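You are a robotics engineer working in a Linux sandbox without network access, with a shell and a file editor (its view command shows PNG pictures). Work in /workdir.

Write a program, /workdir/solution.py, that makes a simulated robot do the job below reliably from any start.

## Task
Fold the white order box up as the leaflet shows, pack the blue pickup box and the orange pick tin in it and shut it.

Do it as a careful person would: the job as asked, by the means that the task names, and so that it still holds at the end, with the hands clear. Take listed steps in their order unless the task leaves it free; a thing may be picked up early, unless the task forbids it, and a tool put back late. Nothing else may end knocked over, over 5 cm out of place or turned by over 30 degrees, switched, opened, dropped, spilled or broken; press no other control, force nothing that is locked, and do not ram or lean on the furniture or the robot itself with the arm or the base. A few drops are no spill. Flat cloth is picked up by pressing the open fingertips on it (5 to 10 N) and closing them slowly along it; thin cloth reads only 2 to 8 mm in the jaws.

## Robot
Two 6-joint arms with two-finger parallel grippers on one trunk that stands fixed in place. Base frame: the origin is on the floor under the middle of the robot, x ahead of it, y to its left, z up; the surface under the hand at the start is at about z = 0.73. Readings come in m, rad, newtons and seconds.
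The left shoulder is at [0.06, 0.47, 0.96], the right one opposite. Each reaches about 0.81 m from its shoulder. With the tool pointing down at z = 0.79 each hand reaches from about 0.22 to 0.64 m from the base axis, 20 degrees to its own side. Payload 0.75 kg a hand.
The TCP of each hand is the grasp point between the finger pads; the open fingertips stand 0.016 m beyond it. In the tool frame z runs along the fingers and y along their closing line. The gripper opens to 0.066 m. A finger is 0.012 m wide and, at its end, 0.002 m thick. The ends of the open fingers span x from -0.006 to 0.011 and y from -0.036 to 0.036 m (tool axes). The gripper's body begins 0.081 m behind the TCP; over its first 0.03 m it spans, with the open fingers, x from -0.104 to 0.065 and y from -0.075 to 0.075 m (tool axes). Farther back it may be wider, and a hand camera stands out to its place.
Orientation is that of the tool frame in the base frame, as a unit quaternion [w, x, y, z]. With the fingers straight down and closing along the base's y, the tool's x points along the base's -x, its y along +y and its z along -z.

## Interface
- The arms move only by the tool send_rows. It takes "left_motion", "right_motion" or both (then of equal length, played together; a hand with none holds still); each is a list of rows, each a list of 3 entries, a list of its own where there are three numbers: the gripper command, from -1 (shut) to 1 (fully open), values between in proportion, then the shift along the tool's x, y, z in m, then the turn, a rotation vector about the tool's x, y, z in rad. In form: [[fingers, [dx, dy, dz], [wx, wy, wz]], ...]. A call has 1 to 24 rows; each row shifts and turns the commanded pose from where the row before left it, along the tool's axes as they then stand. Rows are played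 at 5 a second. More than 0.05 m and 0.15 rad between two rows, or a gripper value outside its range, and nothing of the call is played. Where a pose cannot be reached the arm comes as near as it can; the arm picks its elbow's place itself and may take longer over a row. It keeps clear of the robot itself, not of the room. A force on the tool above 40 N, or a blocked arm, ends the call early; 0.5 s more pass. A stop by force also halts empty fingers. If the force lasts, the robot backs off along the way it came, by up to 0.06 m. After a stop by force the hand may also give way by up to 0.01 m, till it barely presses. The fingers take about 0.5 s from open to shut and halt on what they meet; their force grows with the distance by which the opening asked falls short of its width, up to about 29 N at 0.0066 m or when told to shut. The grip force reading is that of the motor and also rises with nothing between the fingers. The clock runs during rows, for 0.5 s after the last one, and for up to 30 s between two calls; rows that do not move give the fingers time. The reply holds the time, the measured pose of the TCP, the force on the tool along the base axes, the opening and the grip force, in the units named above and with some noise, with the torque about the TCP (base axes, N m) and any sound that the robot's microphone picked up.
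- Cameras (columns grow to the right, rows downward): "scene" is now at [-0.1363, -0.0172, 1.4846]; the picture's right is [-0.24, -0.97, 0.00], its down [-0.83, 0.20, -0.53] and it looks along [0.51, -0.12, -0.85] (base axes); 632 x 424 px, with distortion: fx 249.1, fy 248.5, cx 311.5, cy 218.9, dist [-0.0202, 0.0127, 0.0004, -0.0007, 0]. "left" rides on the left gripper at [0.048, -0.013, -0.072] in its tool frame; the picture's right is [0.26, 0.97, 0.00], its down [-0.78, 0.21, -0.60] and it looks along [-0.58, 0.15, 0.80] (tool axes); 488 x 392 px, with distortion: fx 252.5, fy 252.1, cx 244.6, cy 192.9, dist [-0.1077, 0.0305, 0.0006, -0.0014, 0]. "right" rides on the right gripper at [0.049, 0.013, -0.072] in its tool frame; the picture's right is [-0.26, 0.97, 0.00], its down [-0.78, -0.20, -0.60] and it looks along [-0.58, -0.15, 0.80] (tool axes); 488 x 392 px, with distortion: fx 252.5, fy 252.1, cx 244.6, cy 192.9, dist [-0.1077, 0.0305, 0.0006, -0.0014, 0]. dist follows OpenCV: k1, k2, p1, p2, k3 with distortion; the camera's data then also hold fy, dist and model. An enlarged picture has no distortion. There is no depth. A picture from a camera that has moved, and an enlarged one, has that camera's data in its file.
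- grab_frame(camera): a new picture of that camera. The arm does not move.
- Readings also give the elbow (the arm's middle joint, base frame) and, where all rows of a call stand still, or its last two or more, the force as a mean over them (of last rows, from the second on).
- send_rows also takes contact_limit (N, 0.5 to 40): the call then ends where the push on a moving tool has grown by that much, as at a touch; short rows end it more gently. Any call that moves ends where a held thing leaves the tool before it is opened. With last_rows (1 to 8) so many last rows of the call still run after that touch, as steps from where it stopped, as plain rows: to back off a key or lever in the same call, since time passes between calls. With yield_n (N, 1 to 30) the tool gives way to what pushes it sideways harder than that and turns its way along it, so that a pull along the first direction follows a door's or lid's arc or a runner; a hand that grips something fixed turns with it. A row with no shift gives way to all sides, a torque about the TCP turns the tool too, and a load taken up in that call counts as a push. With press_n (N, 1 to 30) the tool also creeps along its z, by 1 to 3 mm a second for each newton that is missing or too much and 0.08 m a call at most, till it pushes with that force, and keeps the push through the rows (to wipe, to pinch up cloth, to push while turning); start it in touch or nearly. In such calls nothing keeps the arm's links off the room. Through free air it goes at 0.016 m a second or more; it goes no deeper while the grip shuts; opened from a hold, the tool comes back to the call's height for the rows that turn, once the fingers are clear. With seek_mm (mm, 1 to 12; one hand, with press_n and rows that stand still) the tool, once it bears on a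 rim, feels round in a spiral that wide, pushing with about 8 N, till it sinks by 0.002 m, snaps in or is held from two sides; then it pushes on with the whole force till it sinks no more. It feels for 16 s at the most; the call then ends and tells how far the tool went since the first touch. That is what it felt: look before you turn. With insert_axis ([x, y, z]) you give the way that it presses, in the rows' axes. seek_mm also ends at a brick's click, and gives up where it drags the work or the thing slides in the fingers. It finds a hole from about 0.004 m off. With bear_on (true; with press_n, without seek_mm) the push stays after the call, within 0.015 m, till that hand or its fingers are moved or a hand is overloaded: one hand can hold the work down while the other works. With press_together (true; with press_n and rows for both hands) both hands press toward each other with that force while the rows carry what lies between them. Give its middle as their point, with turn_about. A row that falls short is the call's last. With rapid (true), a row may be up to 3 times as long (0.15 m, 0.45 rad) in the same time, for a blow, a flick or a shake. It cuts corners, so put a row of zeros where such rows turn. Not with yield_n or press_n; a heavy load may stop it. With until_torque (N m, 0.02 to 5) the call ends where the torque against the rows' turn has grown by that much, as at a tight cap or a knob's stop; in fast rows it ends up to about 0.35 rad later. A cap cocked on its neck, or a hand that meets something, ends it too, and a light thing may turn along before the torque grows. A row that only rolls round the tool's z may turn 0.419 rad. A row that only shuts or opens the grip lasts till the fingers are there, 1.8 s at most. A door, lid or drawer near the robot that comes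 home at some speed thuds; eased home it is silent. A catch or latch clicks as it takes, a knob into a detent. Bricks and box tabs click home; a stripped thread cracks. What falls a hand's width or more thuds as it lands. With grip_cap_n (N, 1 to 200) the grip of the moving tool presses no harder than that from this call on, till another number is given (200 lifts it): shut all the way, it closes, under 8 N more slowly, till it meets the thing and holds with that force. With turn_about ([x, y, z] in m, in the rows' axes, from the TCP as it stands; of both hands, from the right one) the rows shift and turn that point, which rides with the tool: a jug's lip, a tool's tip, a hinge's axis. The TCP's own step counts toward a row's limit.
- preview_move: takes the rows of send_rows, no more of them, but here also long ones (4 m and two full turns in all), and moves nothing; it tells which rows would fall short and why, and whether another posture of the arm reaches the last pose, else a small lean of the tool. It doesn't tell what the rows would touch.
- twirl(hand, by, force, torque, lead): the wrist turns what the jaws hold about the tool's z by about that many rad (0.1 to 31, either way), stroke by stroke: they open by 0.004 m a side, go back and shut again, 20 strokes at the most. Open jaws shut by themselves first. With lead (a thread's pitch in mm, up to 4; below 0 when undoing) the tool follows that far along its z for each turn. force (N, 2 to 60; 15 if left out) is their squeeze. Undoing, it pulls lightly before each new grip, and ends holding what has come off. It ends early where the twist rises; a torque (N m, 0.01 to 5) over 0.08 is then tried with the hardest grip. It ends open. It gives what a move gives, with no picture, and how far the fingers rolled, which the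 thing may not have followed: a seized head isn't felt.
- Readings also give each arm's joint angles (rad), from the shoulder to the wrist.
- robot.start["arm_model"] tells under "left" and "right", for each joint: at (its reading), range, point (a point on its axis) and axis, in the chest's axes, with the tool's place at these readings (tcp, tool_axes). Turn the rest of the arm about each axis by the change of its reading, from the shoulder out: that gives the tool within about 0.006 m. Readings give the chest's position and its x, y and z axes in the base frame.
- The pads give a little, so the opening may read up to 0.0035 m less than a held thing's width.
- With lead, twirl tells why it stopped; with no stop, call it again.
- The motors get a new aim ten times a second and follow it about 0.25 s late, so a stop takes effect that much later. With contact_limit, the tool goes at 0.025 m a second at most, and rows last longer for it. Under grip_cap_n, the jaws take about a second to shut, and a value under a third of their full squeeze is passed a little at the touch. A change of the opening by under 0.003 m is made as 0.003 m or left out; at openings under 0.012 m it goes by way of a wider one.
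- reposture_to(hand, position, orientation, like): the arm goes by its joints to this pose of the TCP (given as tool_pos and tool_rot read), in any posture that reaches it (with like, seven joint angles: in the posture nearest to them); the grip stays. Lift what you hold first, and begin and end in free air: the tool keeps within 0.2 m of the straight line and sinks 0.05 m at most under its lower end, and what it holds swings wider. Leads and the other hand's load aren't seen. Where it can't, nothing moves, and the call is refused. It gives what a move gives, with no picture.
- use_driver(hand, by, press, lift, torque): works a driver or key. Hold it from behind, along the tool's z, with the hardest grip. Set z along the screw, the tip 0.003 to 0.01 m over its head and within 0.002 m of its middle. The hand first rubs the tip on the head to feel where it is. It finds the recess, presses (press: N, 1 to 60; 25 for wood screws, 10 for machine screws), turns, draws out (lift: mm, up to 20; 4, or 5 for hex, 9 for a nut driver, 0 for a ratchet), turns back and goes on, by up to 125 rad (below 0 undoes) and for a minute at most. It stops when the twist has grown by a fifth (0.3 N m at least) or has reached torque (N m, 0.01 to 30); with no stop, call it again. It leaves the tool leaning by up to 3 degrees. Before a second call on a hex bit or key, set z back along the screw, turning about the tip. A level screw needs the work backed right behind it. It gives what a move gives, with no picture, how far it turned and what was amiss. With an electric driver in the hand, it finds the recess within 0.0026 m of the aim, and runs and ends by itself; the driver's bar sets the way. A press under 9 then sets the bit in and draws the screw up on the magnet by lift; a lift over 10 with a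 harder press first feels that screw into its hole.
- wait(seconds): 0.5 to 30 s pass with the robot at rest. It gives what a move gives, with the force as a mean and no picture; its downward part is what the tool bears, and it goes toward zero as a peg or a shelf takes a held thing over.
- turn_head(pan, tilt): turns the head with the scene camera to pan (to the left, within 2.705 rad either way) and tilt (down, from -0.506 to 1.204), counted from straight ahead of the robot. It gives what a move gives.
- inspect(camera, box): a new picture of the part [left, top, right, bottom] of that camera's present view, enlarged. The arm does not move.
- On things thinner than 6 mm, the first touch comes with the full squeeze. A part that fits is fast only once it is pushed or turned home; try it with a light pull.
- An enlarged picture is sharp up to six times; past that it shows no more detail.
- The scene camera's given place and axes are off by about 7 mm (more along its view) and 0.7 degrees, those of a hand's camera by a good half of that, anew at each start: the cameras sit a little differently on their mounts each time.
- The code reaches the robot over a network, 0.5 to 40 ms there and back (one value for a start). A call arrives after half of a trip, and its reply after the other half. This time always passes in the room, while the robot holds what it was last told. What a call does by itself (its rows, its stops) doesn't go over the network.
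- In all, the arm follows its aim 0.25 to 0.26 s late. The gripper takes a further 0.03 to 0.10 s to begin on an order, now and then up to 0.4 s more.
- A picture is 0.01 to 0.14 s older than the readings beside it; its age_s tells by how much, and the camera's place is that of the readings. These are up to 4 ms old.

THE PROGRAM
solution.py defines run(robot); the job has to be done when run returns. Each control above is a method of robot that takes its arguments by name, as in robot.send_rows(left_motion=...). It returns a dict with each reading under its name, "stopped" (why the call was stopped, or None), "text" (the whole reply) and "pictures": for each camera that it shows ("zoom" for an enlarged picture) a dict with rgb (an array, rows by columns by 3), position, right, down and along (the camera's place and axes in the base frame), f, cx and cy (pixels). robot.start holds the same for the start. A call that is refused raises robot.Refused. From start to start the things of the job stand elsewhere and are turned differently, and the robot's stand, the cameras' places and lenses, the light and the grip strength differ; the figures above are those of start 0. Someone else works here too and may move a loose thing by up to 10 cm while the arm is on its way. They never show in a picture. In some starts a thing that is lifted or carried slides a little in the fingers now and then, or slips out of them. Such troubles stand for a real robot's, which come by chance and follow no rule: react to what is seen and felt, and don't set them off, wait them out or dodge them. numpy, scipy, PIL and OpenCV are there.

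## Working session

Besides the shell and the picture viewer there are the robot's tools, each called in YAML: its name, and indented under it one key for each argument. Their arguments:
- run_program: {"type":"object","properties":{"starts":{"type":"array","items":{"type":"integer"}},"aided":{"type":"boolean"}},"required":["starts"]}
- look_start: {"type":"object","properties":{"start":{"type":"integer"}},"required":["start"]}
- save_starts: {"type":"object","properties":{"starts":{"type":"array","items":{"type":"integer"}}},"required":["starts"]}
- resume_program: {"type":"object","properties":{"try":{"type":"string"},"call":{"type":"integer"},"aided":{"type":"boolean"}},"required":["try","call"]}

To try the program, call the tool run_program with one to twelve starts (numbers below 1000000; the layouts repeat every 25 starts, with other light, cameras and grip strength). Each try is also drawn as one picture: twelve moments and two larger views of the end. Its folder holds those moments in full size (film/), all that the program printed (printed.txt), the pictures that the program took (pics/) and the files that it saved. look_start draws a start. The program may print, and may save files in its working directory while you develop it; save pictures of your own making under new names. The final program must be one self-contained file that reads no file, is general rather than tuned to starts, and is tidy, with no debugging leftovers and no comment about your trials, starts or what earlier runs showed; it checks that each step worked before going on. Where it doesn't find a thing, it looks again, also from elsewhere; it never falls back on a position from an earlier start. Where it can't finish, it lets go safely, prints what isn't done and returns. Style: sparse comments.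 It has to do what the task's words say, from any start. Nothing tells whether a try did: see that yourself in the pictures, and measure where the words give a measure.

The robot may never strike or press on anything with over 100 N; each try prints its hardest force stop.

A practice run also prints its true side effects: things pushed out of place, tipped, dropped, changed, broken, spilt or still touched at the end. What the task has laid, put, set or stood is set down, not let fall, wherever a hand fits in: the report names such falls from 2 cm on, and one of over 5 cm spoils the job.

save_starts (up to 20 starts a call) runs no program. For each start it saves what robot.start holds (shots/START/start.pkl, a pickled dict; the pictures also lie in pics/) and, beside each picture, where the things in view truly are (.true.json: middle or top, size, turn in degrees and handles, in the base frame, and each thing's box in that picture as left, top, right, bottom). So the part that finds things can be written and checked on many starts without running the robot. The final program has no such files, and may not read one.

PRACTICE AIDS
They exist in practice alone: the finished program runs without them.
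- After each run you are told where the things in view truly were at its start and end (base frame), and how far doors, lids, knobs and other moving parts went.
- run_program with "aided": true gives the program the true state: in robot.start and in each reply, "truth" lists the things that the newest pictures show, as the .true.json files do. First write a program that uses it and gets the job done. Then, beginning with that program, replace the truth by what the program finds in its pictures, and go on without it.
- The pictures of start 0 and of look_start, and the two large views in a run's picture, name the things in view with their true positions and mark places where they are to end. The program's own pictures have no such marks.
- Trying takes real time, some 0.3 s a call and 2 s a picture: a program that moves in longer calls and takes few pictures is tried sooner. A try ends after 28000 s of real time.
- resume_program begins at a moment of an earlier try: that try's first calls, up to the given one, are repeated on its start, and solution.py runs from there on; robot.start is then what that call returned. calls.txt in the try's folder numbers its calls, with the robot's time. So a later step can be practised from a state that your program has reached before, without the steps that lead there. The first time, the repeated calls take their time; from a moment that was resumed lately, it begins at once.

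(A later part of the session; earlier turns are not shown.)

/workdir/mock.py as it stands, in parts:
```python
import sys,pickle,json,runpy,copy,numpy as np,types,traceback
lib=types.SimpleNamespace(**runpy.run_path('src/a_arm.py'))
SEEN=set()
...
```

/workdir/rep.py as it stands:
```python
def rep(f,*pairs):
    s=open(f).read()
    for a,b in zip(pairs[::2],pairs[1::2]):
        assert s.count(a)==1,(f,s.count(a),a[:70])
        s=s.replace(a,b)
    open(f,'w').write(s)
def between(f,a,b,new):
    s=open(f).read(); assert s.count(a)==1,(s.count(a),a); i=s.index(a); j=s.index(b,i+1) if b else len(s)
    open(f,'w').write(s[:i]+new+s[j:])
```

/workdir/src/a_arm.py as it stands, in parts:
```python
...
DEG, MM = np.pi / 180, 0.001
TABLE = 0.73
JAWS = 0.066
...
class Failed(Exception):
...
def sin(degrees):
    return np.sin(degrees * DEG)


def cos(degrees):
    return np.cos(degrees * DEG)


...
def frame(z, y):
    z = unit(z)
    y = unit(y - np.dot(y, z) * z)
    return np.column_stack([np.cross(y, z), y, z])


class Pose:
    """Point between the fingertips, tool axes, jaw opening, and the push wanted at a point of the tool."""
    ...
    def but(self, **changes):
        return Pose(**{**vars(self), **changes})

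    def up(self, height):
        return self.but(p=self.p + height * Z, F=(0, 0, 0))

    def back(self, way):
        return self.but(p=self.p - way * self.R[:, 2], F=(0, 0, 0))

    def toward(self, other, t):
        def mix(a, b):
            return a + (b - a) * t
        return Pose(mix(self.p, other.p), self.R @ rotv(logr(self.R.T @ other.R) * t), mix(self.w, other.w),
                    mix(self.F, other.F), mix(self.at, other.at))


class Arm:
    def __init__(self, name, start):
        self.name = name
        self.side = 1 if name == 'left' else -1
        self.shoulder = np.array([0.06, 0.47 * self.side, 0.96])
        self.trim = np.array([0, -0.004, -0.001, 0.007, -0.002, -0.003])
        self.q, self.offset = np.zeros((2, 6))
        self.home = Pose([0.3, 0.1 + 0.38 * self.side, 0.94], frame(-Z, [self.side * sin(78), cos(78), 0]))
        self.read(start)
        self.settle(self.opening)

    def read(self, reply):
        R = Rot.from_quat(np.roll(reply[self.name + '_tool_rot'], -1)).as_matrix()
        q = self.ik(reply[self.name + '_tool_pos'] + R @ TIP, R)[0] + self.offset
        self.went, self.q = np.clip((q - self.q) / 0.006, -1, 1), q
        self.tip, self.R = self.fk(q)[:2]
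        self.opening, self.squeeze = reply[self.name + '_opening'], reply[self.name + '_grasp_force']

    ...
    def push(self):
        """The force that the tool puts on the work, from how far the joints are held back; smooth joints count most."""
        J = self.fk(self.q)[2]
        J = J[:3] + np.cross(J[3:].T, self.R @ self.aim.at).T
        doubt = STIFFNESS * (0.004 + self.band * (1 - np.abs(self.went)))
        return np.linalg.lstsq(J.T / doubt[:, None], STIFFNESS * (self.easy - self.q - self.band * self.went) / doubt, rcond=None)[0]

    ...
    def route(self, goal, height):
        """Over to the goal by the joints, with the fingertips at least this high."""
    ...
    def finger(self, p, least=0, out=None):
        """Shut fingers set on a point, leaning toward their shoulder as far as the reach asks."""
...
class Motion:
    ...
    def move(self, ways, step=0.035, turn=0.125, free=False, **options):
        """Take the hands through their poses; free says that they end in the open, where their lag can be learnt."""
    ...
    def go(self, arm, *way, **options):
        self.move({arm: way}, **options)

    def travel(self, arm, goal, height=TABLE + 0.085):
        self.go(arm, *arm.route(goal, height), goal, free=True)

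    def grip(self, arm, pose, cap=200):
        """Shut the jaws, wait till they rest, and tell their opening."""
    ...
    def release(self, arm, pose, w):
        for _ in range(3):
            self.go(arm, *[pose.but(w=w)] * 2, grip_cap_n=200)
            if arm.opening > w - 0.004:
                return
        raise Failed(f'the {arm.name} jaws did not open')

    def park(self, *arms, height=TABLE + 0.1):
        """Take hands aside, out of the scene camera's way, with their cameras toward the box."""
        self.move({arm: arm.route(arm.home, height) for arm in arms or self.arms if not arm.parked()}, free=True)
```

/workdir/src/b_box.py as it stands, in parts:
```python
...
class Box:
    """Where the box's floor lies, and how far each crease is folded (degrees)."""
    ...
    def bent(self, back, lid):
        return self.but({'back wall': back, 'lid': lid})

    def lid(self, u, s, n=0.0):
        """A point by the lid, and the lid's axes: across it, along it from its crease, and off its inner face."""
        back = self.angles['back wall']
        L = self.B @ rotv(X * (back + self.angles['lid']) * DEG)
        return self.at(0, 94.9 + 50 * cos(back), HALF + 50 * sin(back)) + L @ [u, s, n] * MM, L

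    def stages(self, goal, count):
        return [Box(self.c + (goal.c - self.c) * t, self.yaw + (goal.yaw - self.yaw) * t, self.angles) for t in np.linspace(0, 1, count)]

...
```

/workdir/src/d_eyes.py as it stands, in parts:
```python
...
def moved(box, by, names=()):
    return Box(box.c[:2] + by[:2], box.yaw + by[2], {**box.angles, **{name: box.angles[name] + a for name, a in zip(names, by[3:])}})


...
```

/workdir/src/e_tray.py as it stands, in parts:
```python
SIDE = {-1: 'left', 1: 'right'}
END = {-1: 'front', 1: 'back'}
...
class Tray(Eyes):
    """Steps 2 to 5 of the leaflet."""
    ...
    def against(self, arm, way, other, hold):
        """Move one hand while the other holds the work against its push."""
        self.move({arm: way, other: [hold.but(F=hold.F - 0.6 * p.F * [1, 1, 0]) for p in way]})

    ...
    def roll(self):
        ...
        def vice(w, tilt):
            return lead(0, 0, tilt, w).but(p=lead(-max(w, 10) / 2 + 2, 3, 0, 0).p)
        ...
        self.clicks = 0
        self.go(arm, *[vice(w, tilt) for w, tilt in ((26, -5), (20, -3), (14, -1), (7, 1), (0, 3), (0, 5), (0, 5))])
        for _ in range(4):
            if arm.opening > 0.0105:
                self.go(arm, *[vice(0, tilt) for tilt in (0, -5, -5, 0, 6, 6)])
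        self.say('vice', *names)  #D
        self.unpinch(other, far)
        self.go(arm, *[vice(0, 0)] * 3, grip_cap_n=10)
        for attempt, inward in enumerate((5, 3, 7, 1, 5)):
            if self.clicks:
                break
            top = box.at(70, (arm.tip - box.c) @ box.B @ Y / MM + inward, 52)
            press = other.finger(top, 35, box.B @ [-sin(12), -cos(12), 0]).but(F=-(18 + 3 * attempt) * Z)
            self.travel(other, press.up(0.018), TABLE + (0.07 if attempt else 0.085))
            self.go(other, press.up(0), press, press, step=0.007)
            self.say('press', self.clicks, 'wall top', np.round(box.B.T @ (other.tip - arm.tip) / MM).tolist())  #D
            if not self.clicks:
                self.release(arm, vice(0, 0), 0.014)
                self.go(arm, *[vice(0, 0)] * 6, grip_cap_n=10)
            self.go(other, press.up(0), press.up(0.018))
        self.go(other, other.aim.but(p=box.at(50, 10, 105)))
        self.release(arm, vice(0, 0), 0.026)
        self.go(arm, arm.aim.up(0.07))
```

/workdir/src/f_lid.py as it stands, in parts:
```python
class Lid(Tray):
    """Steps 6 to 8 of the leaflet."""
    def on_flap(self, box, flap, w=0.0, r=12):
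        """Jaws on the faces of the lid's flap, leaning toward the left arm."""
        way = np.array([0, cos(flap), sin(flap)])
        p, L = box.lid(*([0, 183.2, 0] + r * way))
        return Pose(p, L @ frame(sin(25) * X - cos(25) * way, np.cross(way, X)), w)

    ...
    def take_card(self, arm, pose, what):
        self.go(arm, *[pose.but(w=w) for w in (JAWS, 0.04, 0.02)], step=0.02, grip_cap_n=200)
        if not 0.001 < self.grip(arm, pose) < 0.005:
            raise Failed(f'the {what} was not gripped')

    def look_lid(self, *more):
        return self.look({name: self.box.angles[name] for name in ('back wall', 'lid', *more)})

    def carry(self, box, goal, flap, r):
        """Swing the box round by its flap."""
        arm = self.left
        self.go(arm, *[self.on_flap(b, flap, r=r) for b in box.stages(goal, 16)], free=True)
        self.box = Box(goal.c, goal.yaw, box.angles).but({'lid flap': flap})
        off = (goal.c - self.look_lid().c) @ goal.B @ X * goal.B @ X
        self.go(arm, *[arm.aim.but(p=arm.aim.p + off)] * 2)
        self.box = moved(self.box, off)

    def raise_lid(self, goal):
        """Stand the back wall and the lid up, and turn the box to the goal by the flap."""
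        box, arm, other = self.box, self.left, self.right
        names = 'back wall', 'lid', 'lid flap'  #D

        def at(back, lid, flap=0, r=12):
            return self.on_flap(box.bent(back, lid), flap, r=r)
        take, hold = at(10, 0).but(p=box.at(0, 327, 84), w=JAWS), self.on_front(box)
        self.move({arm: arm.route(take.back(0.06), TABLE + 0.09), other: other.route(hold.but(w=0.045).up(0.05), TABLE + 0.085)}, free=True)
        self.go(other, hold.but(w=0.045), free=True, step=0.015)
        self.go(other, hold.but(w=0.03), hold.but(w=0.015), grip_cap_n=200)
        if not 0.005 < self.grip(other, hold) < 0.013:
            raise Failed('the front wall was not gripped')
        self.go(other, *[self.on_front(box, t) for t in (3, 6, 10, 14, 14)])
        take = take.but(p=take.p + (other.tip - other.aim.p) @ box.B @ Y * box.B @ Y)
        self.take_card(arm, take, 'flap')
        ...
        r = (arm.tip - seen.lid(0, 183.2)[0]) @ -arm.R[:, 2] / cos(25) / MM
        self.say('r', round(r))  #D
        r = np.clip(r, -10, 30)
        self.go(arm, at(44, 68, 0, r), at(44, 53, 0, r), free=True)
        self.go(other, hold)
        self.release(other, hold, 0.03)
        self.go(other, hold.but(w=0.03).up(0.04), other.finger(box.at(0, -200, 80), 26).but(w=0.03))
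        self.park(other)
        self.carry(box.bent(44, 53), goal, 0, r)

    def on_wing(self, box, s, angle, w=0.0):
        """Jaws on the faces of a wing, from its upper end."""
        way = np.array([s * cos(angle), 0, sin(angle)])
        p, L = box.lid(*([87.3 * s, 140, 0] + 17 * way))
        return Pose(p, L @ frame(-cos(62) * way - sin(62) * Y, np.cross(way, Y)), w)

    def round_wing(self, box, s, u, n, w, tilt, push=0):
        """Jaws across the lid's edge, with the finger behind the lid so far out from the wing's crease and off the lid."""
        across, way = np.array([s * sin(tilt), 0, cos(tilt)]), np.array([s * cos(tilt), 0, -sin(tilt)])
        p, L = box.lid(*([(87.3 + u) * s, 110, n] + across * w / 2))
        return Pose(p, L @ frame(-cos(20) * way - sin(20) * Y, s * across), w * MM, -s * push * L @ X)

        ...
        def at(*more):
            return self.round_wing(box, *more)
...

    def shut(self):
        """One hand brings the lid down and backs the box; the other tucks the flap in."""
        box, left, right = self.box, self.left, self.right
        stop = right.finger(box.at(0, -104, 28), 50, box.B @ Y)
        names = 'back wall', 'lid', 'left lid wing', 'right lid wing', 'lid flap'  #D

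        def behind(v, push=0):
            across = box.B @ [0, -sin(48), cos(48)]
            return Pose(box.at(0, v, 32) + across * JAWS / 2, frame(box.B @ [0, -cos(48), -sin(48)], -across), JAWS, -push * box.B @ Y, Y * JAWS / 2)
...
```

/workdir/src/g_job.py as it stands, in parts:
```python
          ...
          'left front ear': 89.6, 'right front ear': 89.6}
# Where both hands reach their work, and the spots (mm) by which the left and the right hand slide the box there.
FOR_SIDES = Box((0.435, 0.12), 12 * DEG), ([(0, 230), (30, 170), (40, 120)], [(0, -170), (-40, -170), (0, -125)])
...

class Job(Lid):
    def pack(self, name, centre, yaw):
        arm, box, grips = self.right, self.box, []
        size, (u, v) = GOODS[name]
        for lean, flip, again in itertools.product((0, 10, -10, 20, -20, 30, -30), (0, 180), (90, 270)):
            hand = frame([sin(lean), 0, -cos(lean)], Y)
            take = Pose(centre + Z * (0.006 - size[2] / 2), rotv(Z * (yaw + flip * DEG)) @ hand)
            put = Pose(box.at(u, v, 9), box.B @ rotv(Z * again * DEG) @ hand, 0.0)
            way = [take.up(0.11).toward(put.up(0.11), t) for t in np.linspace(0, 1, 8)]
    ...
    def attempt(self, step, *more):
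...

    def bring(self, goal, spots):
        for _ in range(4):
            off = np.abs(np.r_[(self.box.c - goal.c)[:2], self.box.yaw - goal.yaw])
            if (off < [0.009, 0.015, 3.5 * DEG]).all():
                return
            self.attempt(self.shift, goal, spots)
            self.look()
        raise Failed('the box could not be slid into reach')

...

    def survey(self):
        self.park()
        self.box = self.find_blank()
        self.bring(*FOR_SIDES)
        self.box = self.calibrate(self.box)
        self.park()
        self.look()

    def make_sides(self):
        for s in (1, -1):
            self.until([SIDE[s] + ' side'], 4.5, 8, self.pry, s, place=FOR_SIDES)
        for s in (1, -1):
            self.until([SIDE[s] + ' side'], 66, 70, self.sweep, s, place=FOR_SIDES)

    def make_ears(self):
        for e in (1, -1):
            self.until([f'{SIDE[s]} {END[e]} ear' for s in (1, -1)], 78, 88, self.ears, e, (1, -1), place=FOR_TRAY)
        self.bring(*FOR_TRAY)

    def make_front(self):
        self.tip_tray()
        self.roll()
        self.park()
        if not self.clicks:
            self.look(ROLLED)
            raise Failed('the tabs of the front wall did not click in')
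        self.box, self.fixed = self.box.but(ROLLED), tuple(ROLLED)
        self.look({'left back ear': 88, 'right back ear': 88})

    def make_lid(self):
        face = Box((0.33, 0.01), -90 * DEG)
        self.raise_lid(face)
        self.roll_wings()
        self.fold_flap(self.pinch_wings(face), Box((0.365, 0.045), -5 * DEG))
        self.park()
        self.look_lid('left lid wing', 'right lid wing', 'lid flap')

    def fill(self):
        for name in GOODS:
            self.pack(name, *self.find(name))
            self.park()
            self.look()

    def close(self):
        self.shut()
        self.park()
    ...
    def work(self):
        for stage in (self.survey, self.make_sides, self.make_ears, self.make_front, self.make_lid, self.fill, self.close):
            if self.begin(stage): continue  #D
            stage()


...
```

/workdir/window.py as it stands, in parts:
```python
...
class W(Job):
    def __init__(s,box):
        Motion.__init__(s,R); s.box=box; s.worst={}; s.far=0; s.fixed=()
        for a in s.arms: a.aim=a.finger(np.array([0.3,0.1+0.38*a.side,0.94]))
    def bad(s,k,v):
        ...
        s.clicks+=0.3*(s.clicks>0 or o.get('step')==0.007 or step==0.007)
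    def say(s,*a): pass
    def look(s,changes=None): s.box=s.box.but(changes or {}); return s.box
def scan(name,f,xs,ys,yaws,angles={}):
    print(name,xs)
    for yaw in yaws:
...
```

View /workdir/v/m.png

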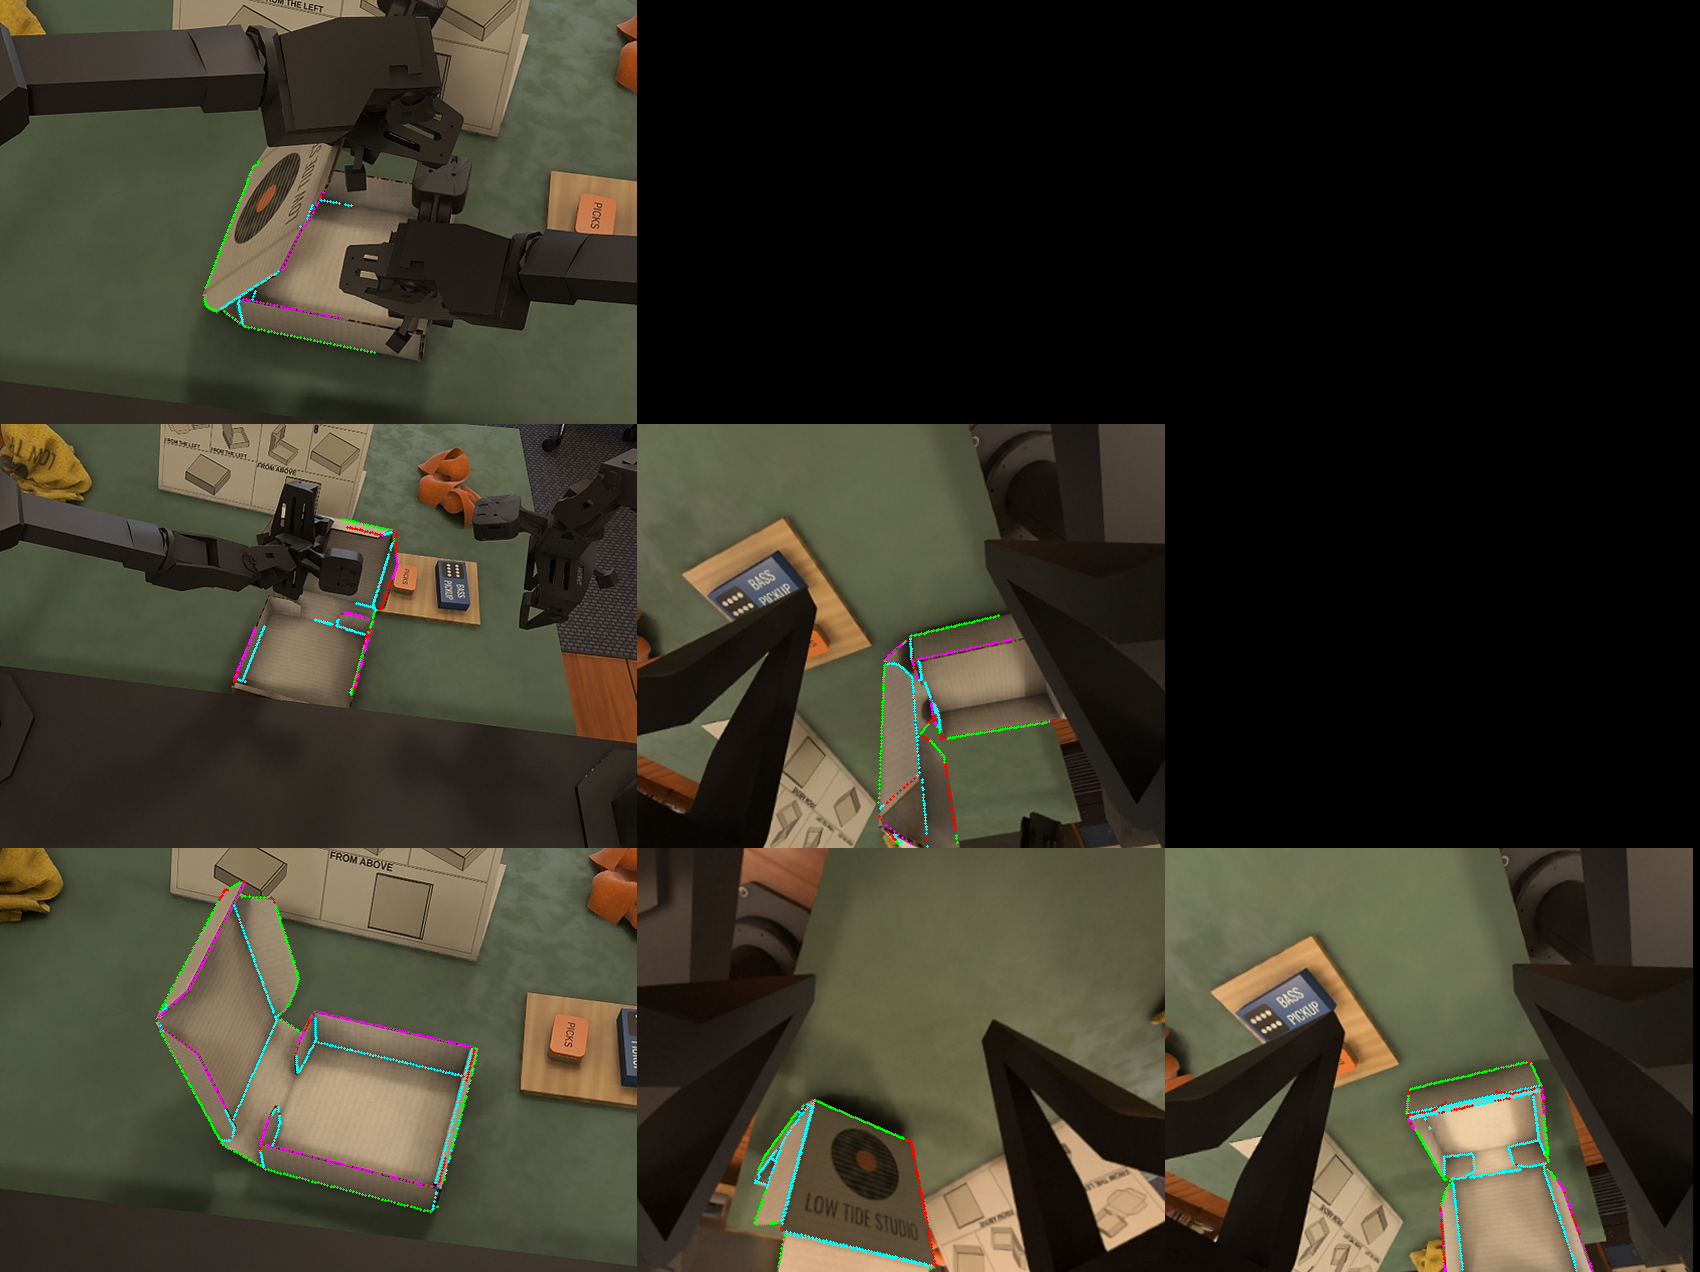

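```bash
cd /workdir && python - <<'E'
from rep import *
rep('src/a_arm.py',"frame(-Z, [self.side * sin(78), cos(78), 0])","frame([0, -self.side * sin(20), -cos(20)], self.side * X)",
"def park(self, *arms, height=TABLE + 0.1):","def park(self, *arms):",
"arm.route(arm.home, height)","arm.route(arm.home, max(TABLE + 0.1, arm.aim.p[2]))")
rep('src/e_tray.py',"""            press = other.finger(top, 35, box.B @ [-sin(12), -cos(12), 0]).but(F=-(18 + 3 * attempt) * Z)
            self.travel(other, press.up(0.018), TABLE + (0.07 if attempt else 0.085))
            self.go(other, press.up(0), press, press, step=0.007)
""","""            press = other.finger(top, 35, box.B @ [-sin(12), -cos(12), 0]).but(F=-(18 + 3 * attempt) * box.B @ [0, 0.3, 1])
            self.travel(other, press.up(0.018), TABLE + (0.07 if attempt else 0.085))
            self.go(other, press.up(0), step=0.007)
            self.against(other, [press.up(0).toward(press, t) for t in (0.2, 0.4, 0.6, 0.8, 1, 1)], arm, vice(0, 0))
""","""            if not self.clicks:
                self.release(arm, vice(0, 0), 0.014)
                self.go(arm, *[vice(0, 0)] * 6, grip_cap_n=10)
            self.go(other, press.up(0), press.up(0.018))
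""","""            if not self.clicks:
                self.release(arm, vice(0, 0), 0.014)
                self.grip(arm, vice(0, 0), 10)
            self.go(other, press.up(0), press.up(0.018))
""","enumerate((5, 3, 7, 1, 5))","enumerate((4, 2, 6, 0, 4))")
between('src/f_lid.py','    def look_lid(self','    def raise_lid','''    def look_lid(self, *more):
        return self.look({name: self.box.angles[name] for name in ('back wall', 'lid', *more)})

    def take_flap(self):
        wide = self.on_flap(self.box, self.box.angles['lid flap'], JAWS)
        self.travel(self.left, wide.back(0.06), max(wide.back(0.06).p[2], self.box.lid(0, 215)[0][2]))
        self.take_card(self.left, wide, 'flap')

    def carry(self, goal, r=12):
        """Swing the box round by its flap, and let go of it."""
        arm, flap = self.left, self.box.angles['lid flap']
        self.go(arm, *[self.on_flap(b, flap, r=r) for b in self.box.stages(goal, 16)], free=True)
        self.box = Box(goal.c, goal.yaw, self.box.angles)
        for _ in range(2):
            off = np.clip(goal.c - self.look_lid().c, -0.03, 0.03)
            if np.linalg.norm(off) < 0.006:
                break
            self.go(arm, *[arm.aim.but(p=arm.aim.p + off)] * 2, step=0.012)
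            self.box = moved(self.box, off)
        self.release(arm, arm.aim, 0.045)
        self.go(arm, arm.aim.back(0.05), arm.aim.back(0.05).up(max(0, self.box.lid(0, 215)[0][2] - arm.aim.back(0.05).p[2])))

    def turn(self, goal):
        self.take_flap()
        self.carry(goal)

''')
rep('src/f_lid.py',"        self.carry(box.bent(44, 53), goal, 0, r)\n","        self.box = box.bent(44, 53)\n        self.carry(goal, r)\n")
between('src/f_lid.py','    def round_wing(self','    def shut','''    def round_wing(self, box, s, u, n, w, push=(0, 0)):
        """Jaws across the lid's edge: their middle so far out from the wing's crease and off the lid."""
        p, L = box.lid((87.3 + u) * s, 110, n)
        return Pose(p, L @ frame([-s * cos(20), -sin(20), 0], s * Z), w * MM, -L @ [s * push[0], 0, push[1]])

    def fold_wings(self):
        """Roll the wings in by their faces; then, while one hand holds the lid, the other pinches a wing flat on it."""
        box, hand = self.box, {-1: self.left, 1: self.right}
        now = {s: box.angles[SIDE[s] + ' lid wing'] for s in hand}
        names = 'back wall', 'lid', 'left lid wing', 'right lid wing'  #D
        wide = {hand[s]: self.on_wing(box, s, now[s], JAWS) for s in hand}
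        self.move({arm: arm.route(pose.back(0.055), pose.back(0.07).p[2]) for arm, pose in wide.items()}, free=True)
        for arm, pose in wide.items():
            self.take_card(arm, pose, 'wing')
        self.say('taken', *names)  #D
        box = box.bent(42, 52) if box.angles['back wall'] + box.angles['lid'] < 90 else box
        for s, angle in ((1, 60), (-1, 60), (1, 140), (1, 75), (-1, 140), (-1, 75)):
            self.move({hand[k]: [self.on_wing(box, k, t) for t in np.linspace(now[k], angle if k == s else now[k], 8)] for k in hand})
            now[s] = angle
        self.say('rolled', *names)  #D
        for s in hand:
            arm, other = hand[s], hand[-s]
            self.release(arm, self.on_wing(box, s, 70), 0.03)
            self.go(arm, arm.aim.back(0.045), self.round_wing(box, s, 50, 10, 42).up(0.07), self.round_wing(box, s, 35, 10, 42), free=True)
            self.say('beside', *names)  #D
            hold = other.aim.but(F=0 * Z)
            self.against(arm, [self.round_wing(box, s, u, 10, 40, push) for u, push in (
                (24, (0, 0)), (14, (0, 0)), (6, (2, 0)), (-2, (3, 0)), (-10, (4, 1)), (-18, (4, 2)), (-25, (3, 3)), (-25, (3, 3)))], other, hold)
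            self.say('round', *names)  #D
            self.against(arm, [self.round_wing(box, s, -25, n, w, (push, 0)) for n, w, push in ((9, 28, 2), (6, 18, 1), (3, 8, 0), (2, 0, 0))], other, hold)
            if not 0.0015 < self.grip(arm, arm.aim) < 0.012:
                raise Failed('a wing was not pinched flat')
            self.say('pinched', *names)  #D
        for s, arm in hand.items():
            self.go(arm, *[self.round_wing(box, s, *at) for at in ((-25, 8, 20), (-23, 13, 34), (-12, 14, 38), (4, 13, 42), (40, 12, 45))])

    def fold_flap(self):
        """Fold the flap in while the other hand pins the floor."""
        box, arm, other = self.box, self.left, self.right
        hold = self.hold(other, box.at(35, -10, 3), 10, 36, -box.B @ X)
        self.travel(other, hold.up(0.015), TABLE + 0.09)
        self.go(other, hold.up(0), hold, step=0.008)
        self.take_flap()
        self.go(arm, *[self.on_flap(box, t) for t in np.linspace(box.angles['lid flap'], 116, 12)], self.on_flap(box, 116))
        self.say('folded', 'back wall', 'lid', 'lid flap')  #D
        self.go(arm, *[self.on_flap(box, t) for t in np.linspace(105, 56, 5)])
        self.go(other, hold.up(0), hold.up(0.09))
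        self.park(other)
        self.box = box.but({'lid flap': 56})

''')
between('src/g_job.py','    def bring(self','    def survey','''    def bring(self, goal, slack, step, *more):
        """Have the box at the goal, within the slack (mm, mm, degrees)."""
        for _ in range(5):
            if (np.abs(np.r_[(self.box.c - goal.c)[:2] / MM, (self.box.yaw - goal.yaw) / DEG]) < slack).all():
                return
            self.attempt(step, self, goal, *more)
            self.look_lid() if self.fixed else self.look()
        raise Failed('the box could not be brought into reach')

    def until(self, wanted, place, step, *more):
        """Do a step till its creases are seen to stand as wanted: the least and the usual angle of each."""
        for _ in range(4):
            self.bring(*place)
            self.attempt(step, *more)
            self.look({**{name: self.box.angles[name] for name in ('back wall', 'lid') if self.fixed}, **{name: usual for name, (_, usual) in wanted.items()}})
            if all(self.box.angles[name] >= least for name, (least, _) in wanted.items()):
                return
        raise Failed('not folded: ' + ', '.join(wanted))

''')
between('src/g_job.py','    def make_sides','    def make_front','''    def make_sides(self):
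        for step, angles in ((self.pry, (4.5, 8)), (self.sweep, (66, 70))):
            for s in (1, -1):
                self.until({SIDE[s] + ' side': angles}, FOR_SIDES, step, s)

    def make_ears(self):
        for e in (1, -1):
            self.until({f'{SIDE[s]} {END[e]} ear': (78, 88) for s in (1, -1)}, FOR_TRAY, self.ears, e, (1, -1))
        self.bring(*FOR_TRAY)

''')
between('src/g_job.py','    def make_lid','    def fill','''    def make_lid(self):
        self.raise_lid(FOR_WINGS[0])
        self.park()
        self.look_lid()

    def make_wings(self):
        self.until({SIDE[s] + ' lid wing': (88, 98) for s in (1, -1)}, FOR_WINGS, self.fold_wings)

    def make_flap(self):
        def fold_and_carry():
            self.fold_flap()
            self.carry(FOR_SHUTTING[0])
        self.until({'lid flap': (48, 57)}, FOR_WINGS, fold_and_carry)
        self.bring(*FOR_SHUTTING)

''')
between('src/g_job.py','# Where both hands reach','class Job','''# Where the box has to lie for both hands to reach their work, the slack in that, and how it is brought there.
FOR_SIDES = Box((0.435, 0.12), 12 * DEG), (9, 15, 3.5), Tray.shift, ([(0, 230), (30, 170), (40, 120)], [(0, -170), (-40, -170), (0, -125)])
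FOR_TRAY = Box((0.392, 0.11), -3 * DEG), (9, 15, 3.5), Tray.shift, ([(0, 200)], [(0, -175)])
FOR_WINGS = Box((0.34, 0.015), -90 * DEG), (22, 22, 7), Lid.turn
FOR_SHUTTING = Box((0.372, 0.04), -5 * DEG), (22, 20, 8), Lid.turn


''')
rep('src/g_job.py',"self.make_lid, self.fill","self.make_lid, self.make_wings, self.make_flap, self.fill")
rep('window.py',"a.aim=a.finger(np.array([0.3,0.1+0.38*a.side,0.94]))","a.aim=a.home","    def say(s,*a): pass\n","    def say(s,*a): pass\n    def grip(s,arm,pose,cap=200): s.go(arm,pose.but(w=0)); return 0.008 if traceback.extract_stack()[-2].name=='raise_lid' else 0.003\n    def release(s,arm,pose,w): s.go(arm,pose.but(w=w))\n")
E
cat > v/w1.py <<'E'
exec(open('window.py').read())
for b,l in ((36,44),(46,54)):
    S={'back wall':b,'lid':l}
    scan(f'wings {b} {l}',lambda w:(w.fold_wings(),w.park()),(.31,.33,.35,.37),(-0.01,0.015,0.04),(-97,-83),S)
    scan(f'flap {b} {l}',lambda w:(w.fold_flap(),w.carry(FOR_SHUTTING[0]),w.park()),(.31,.33,.35,.37),(-0.01,0.04),(-97,-83),S)
E
python v/w1.py
```

```text
wings 36 44 (0.31, 0.33, 0.35, 0.37)
 -97 -0.01 -0.3g  :1080-0.3g  :1080-1.3Lr :1074-3.0Lr :1074
 -97 0.01 -1.0Rs :1086-0.3g  :1080-0.6Lr :1074-2.0Lr :1074
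 -97 0.04 -1.4Rs :1086-0.7Rs :1086-1.6Rr :1080-2.7Rr :1080
 -83 -0.01 -0.9Ls :1086-0.3g  :1080-0.6Rr :1074-2.2Rr :1074
 -83 0.01 -0.3g  :1080-0.3g  :1080-1.5Rr :1074-3.2Rr :1074
 -83 0.04 -0.3Rr :1080-1.3Rr :1080-2.7Rr :1074-4.4Rr :1074
flap 36 44 (0.31, 0.33, 0.35, 0.37)
 -97 -0.01 -6.2Lr :997 -7.6Lr :997 -9.1Lr :997 -10.6Lr :997 
 -97 0.04 -3.3Lr :997 -4.9Lr :997 -6.4Lr :997 -8.0Lr :997 
 -83 -0.01 -1.2Lr :997 -2.7Lr :997 -4.2Lr :997 -5.7Lr :997 
 -83 0.04 -0.1g  :1106-0.1g  :1106-1.7Lr :997 -3.3Lr :997 
wings 46 54 (0.31, 0.33, 0.35, 0.37)
 -97 -0.01 -1.3Rs :1086-1.2Rs :1086-0.8Rs :1086-0.7Rs :1086
 -97 0.01 -1.5Rs :1086-1.9Rs :1086-1.8Rs :1086-1.3Rs :1086
 -97 0.04 -1.3Rs :1086-2.1Rs :1086-2.6Rs :1086-2.2Rs :1086
 -83 -0.01 -1.5Ls :1086-1.8Ls :1086-1.6Ls :1086-1.2Ls :1086
 -83 0.01 -1.2Ls :1086-1.0Ls :1086-0.6Ls :1086-0.9Ls :1086
 -83 0.04 -0.5Ls :1086-1.0Ls :1086-1.5Ls :1086-1.6Ls :1086
flap 46 54 (0.31, 0.33, 0.35, 0.37)
 -97 -0.01 -0.9Lp :1106-0.3g  :1106-0.3g  :1106-0.3g  :1106
 -97 0.04 -0.9Lp :1106-0.3g  :1106-0.3g  :1106-0.3g  :1106
 -83 -0.01 -1.6Lp :1108-0.8Lp :1108-0.3g  :1106-0.3g  :1106
 -83 0.04 -1.6Lp :1108-0.8Lp :1108-0.3g  :1106-0.3g  :1106
```

```bash
cd /workdir && wc -l src/*.py dev/*.py && cat mk.sh
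```

```text
   291 src/a_arm.py
    81 src/b_box.py
   167 src/c_see.py
   187 src/d_eyes.py
   246 src/e_tray.py
   172 src/f_lid.py
   147 src/g_job.py
    18 dev/a2.py
    10 dev/a3.py
    18 dev/a4.py
    22 dev/a5.py
   123 dev/aid.py
   139 dev/base.py
    28 dev/c1.py
    14 dev/e1.py
    27 dev/e2.py
    37 dev/e3.py
    14 dev/e4.py
    26 dev/e5.py
    31 dev/e6.py
    27 dev/e7.py
    24 dev/e8.py
    20 dev/f1.py
   102 dev/fold.py
   126 dev/fold_old.py
    27 dev/g1.py
    43 dev/g2.py
    25 dev/g3.py
    46 dev/g4.py
    34 dev/g5.py
    10 dev/g6.py
    16 dev/g7.py
     9 dev/g8.py
     5 dev/g9.py
    11 dev/h1.py
     7 dev/h2.py
     4 dev/h3.py
     6 dev/h4.py
     5 dev/i1.py
    12 dev/i2.py
    10 dev/i3.py
     7 dev/i4.py
    11 dev/i5.py
    12 dev/i6.py
    10 dev/i7.py
     4 dev/i8.py
    15 dev/i9.py
    28 dev/id1.py
    17 dev/id2.py
    36 dev/job.py
    24 dev/kin.py
   225 dev/lib.py
   180 dev/lid.py
   141 dev/see.py
   173 dev/steps.py
   151 dev/steps_051.py
    23 dev/t1.py
    17 dev/t2.py
    43 dev/t3.py
    26 dev/t4.py
    32 dev/t5.py
    14 dev/t6.py
    29 dev/u1.py
  3585 total
if [ "$1" = final ]; then cat src/*.py | grep -v '#D$' > solution.py; else cat src/*.py dev/aid.py "$@" > solution.py; fi
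```

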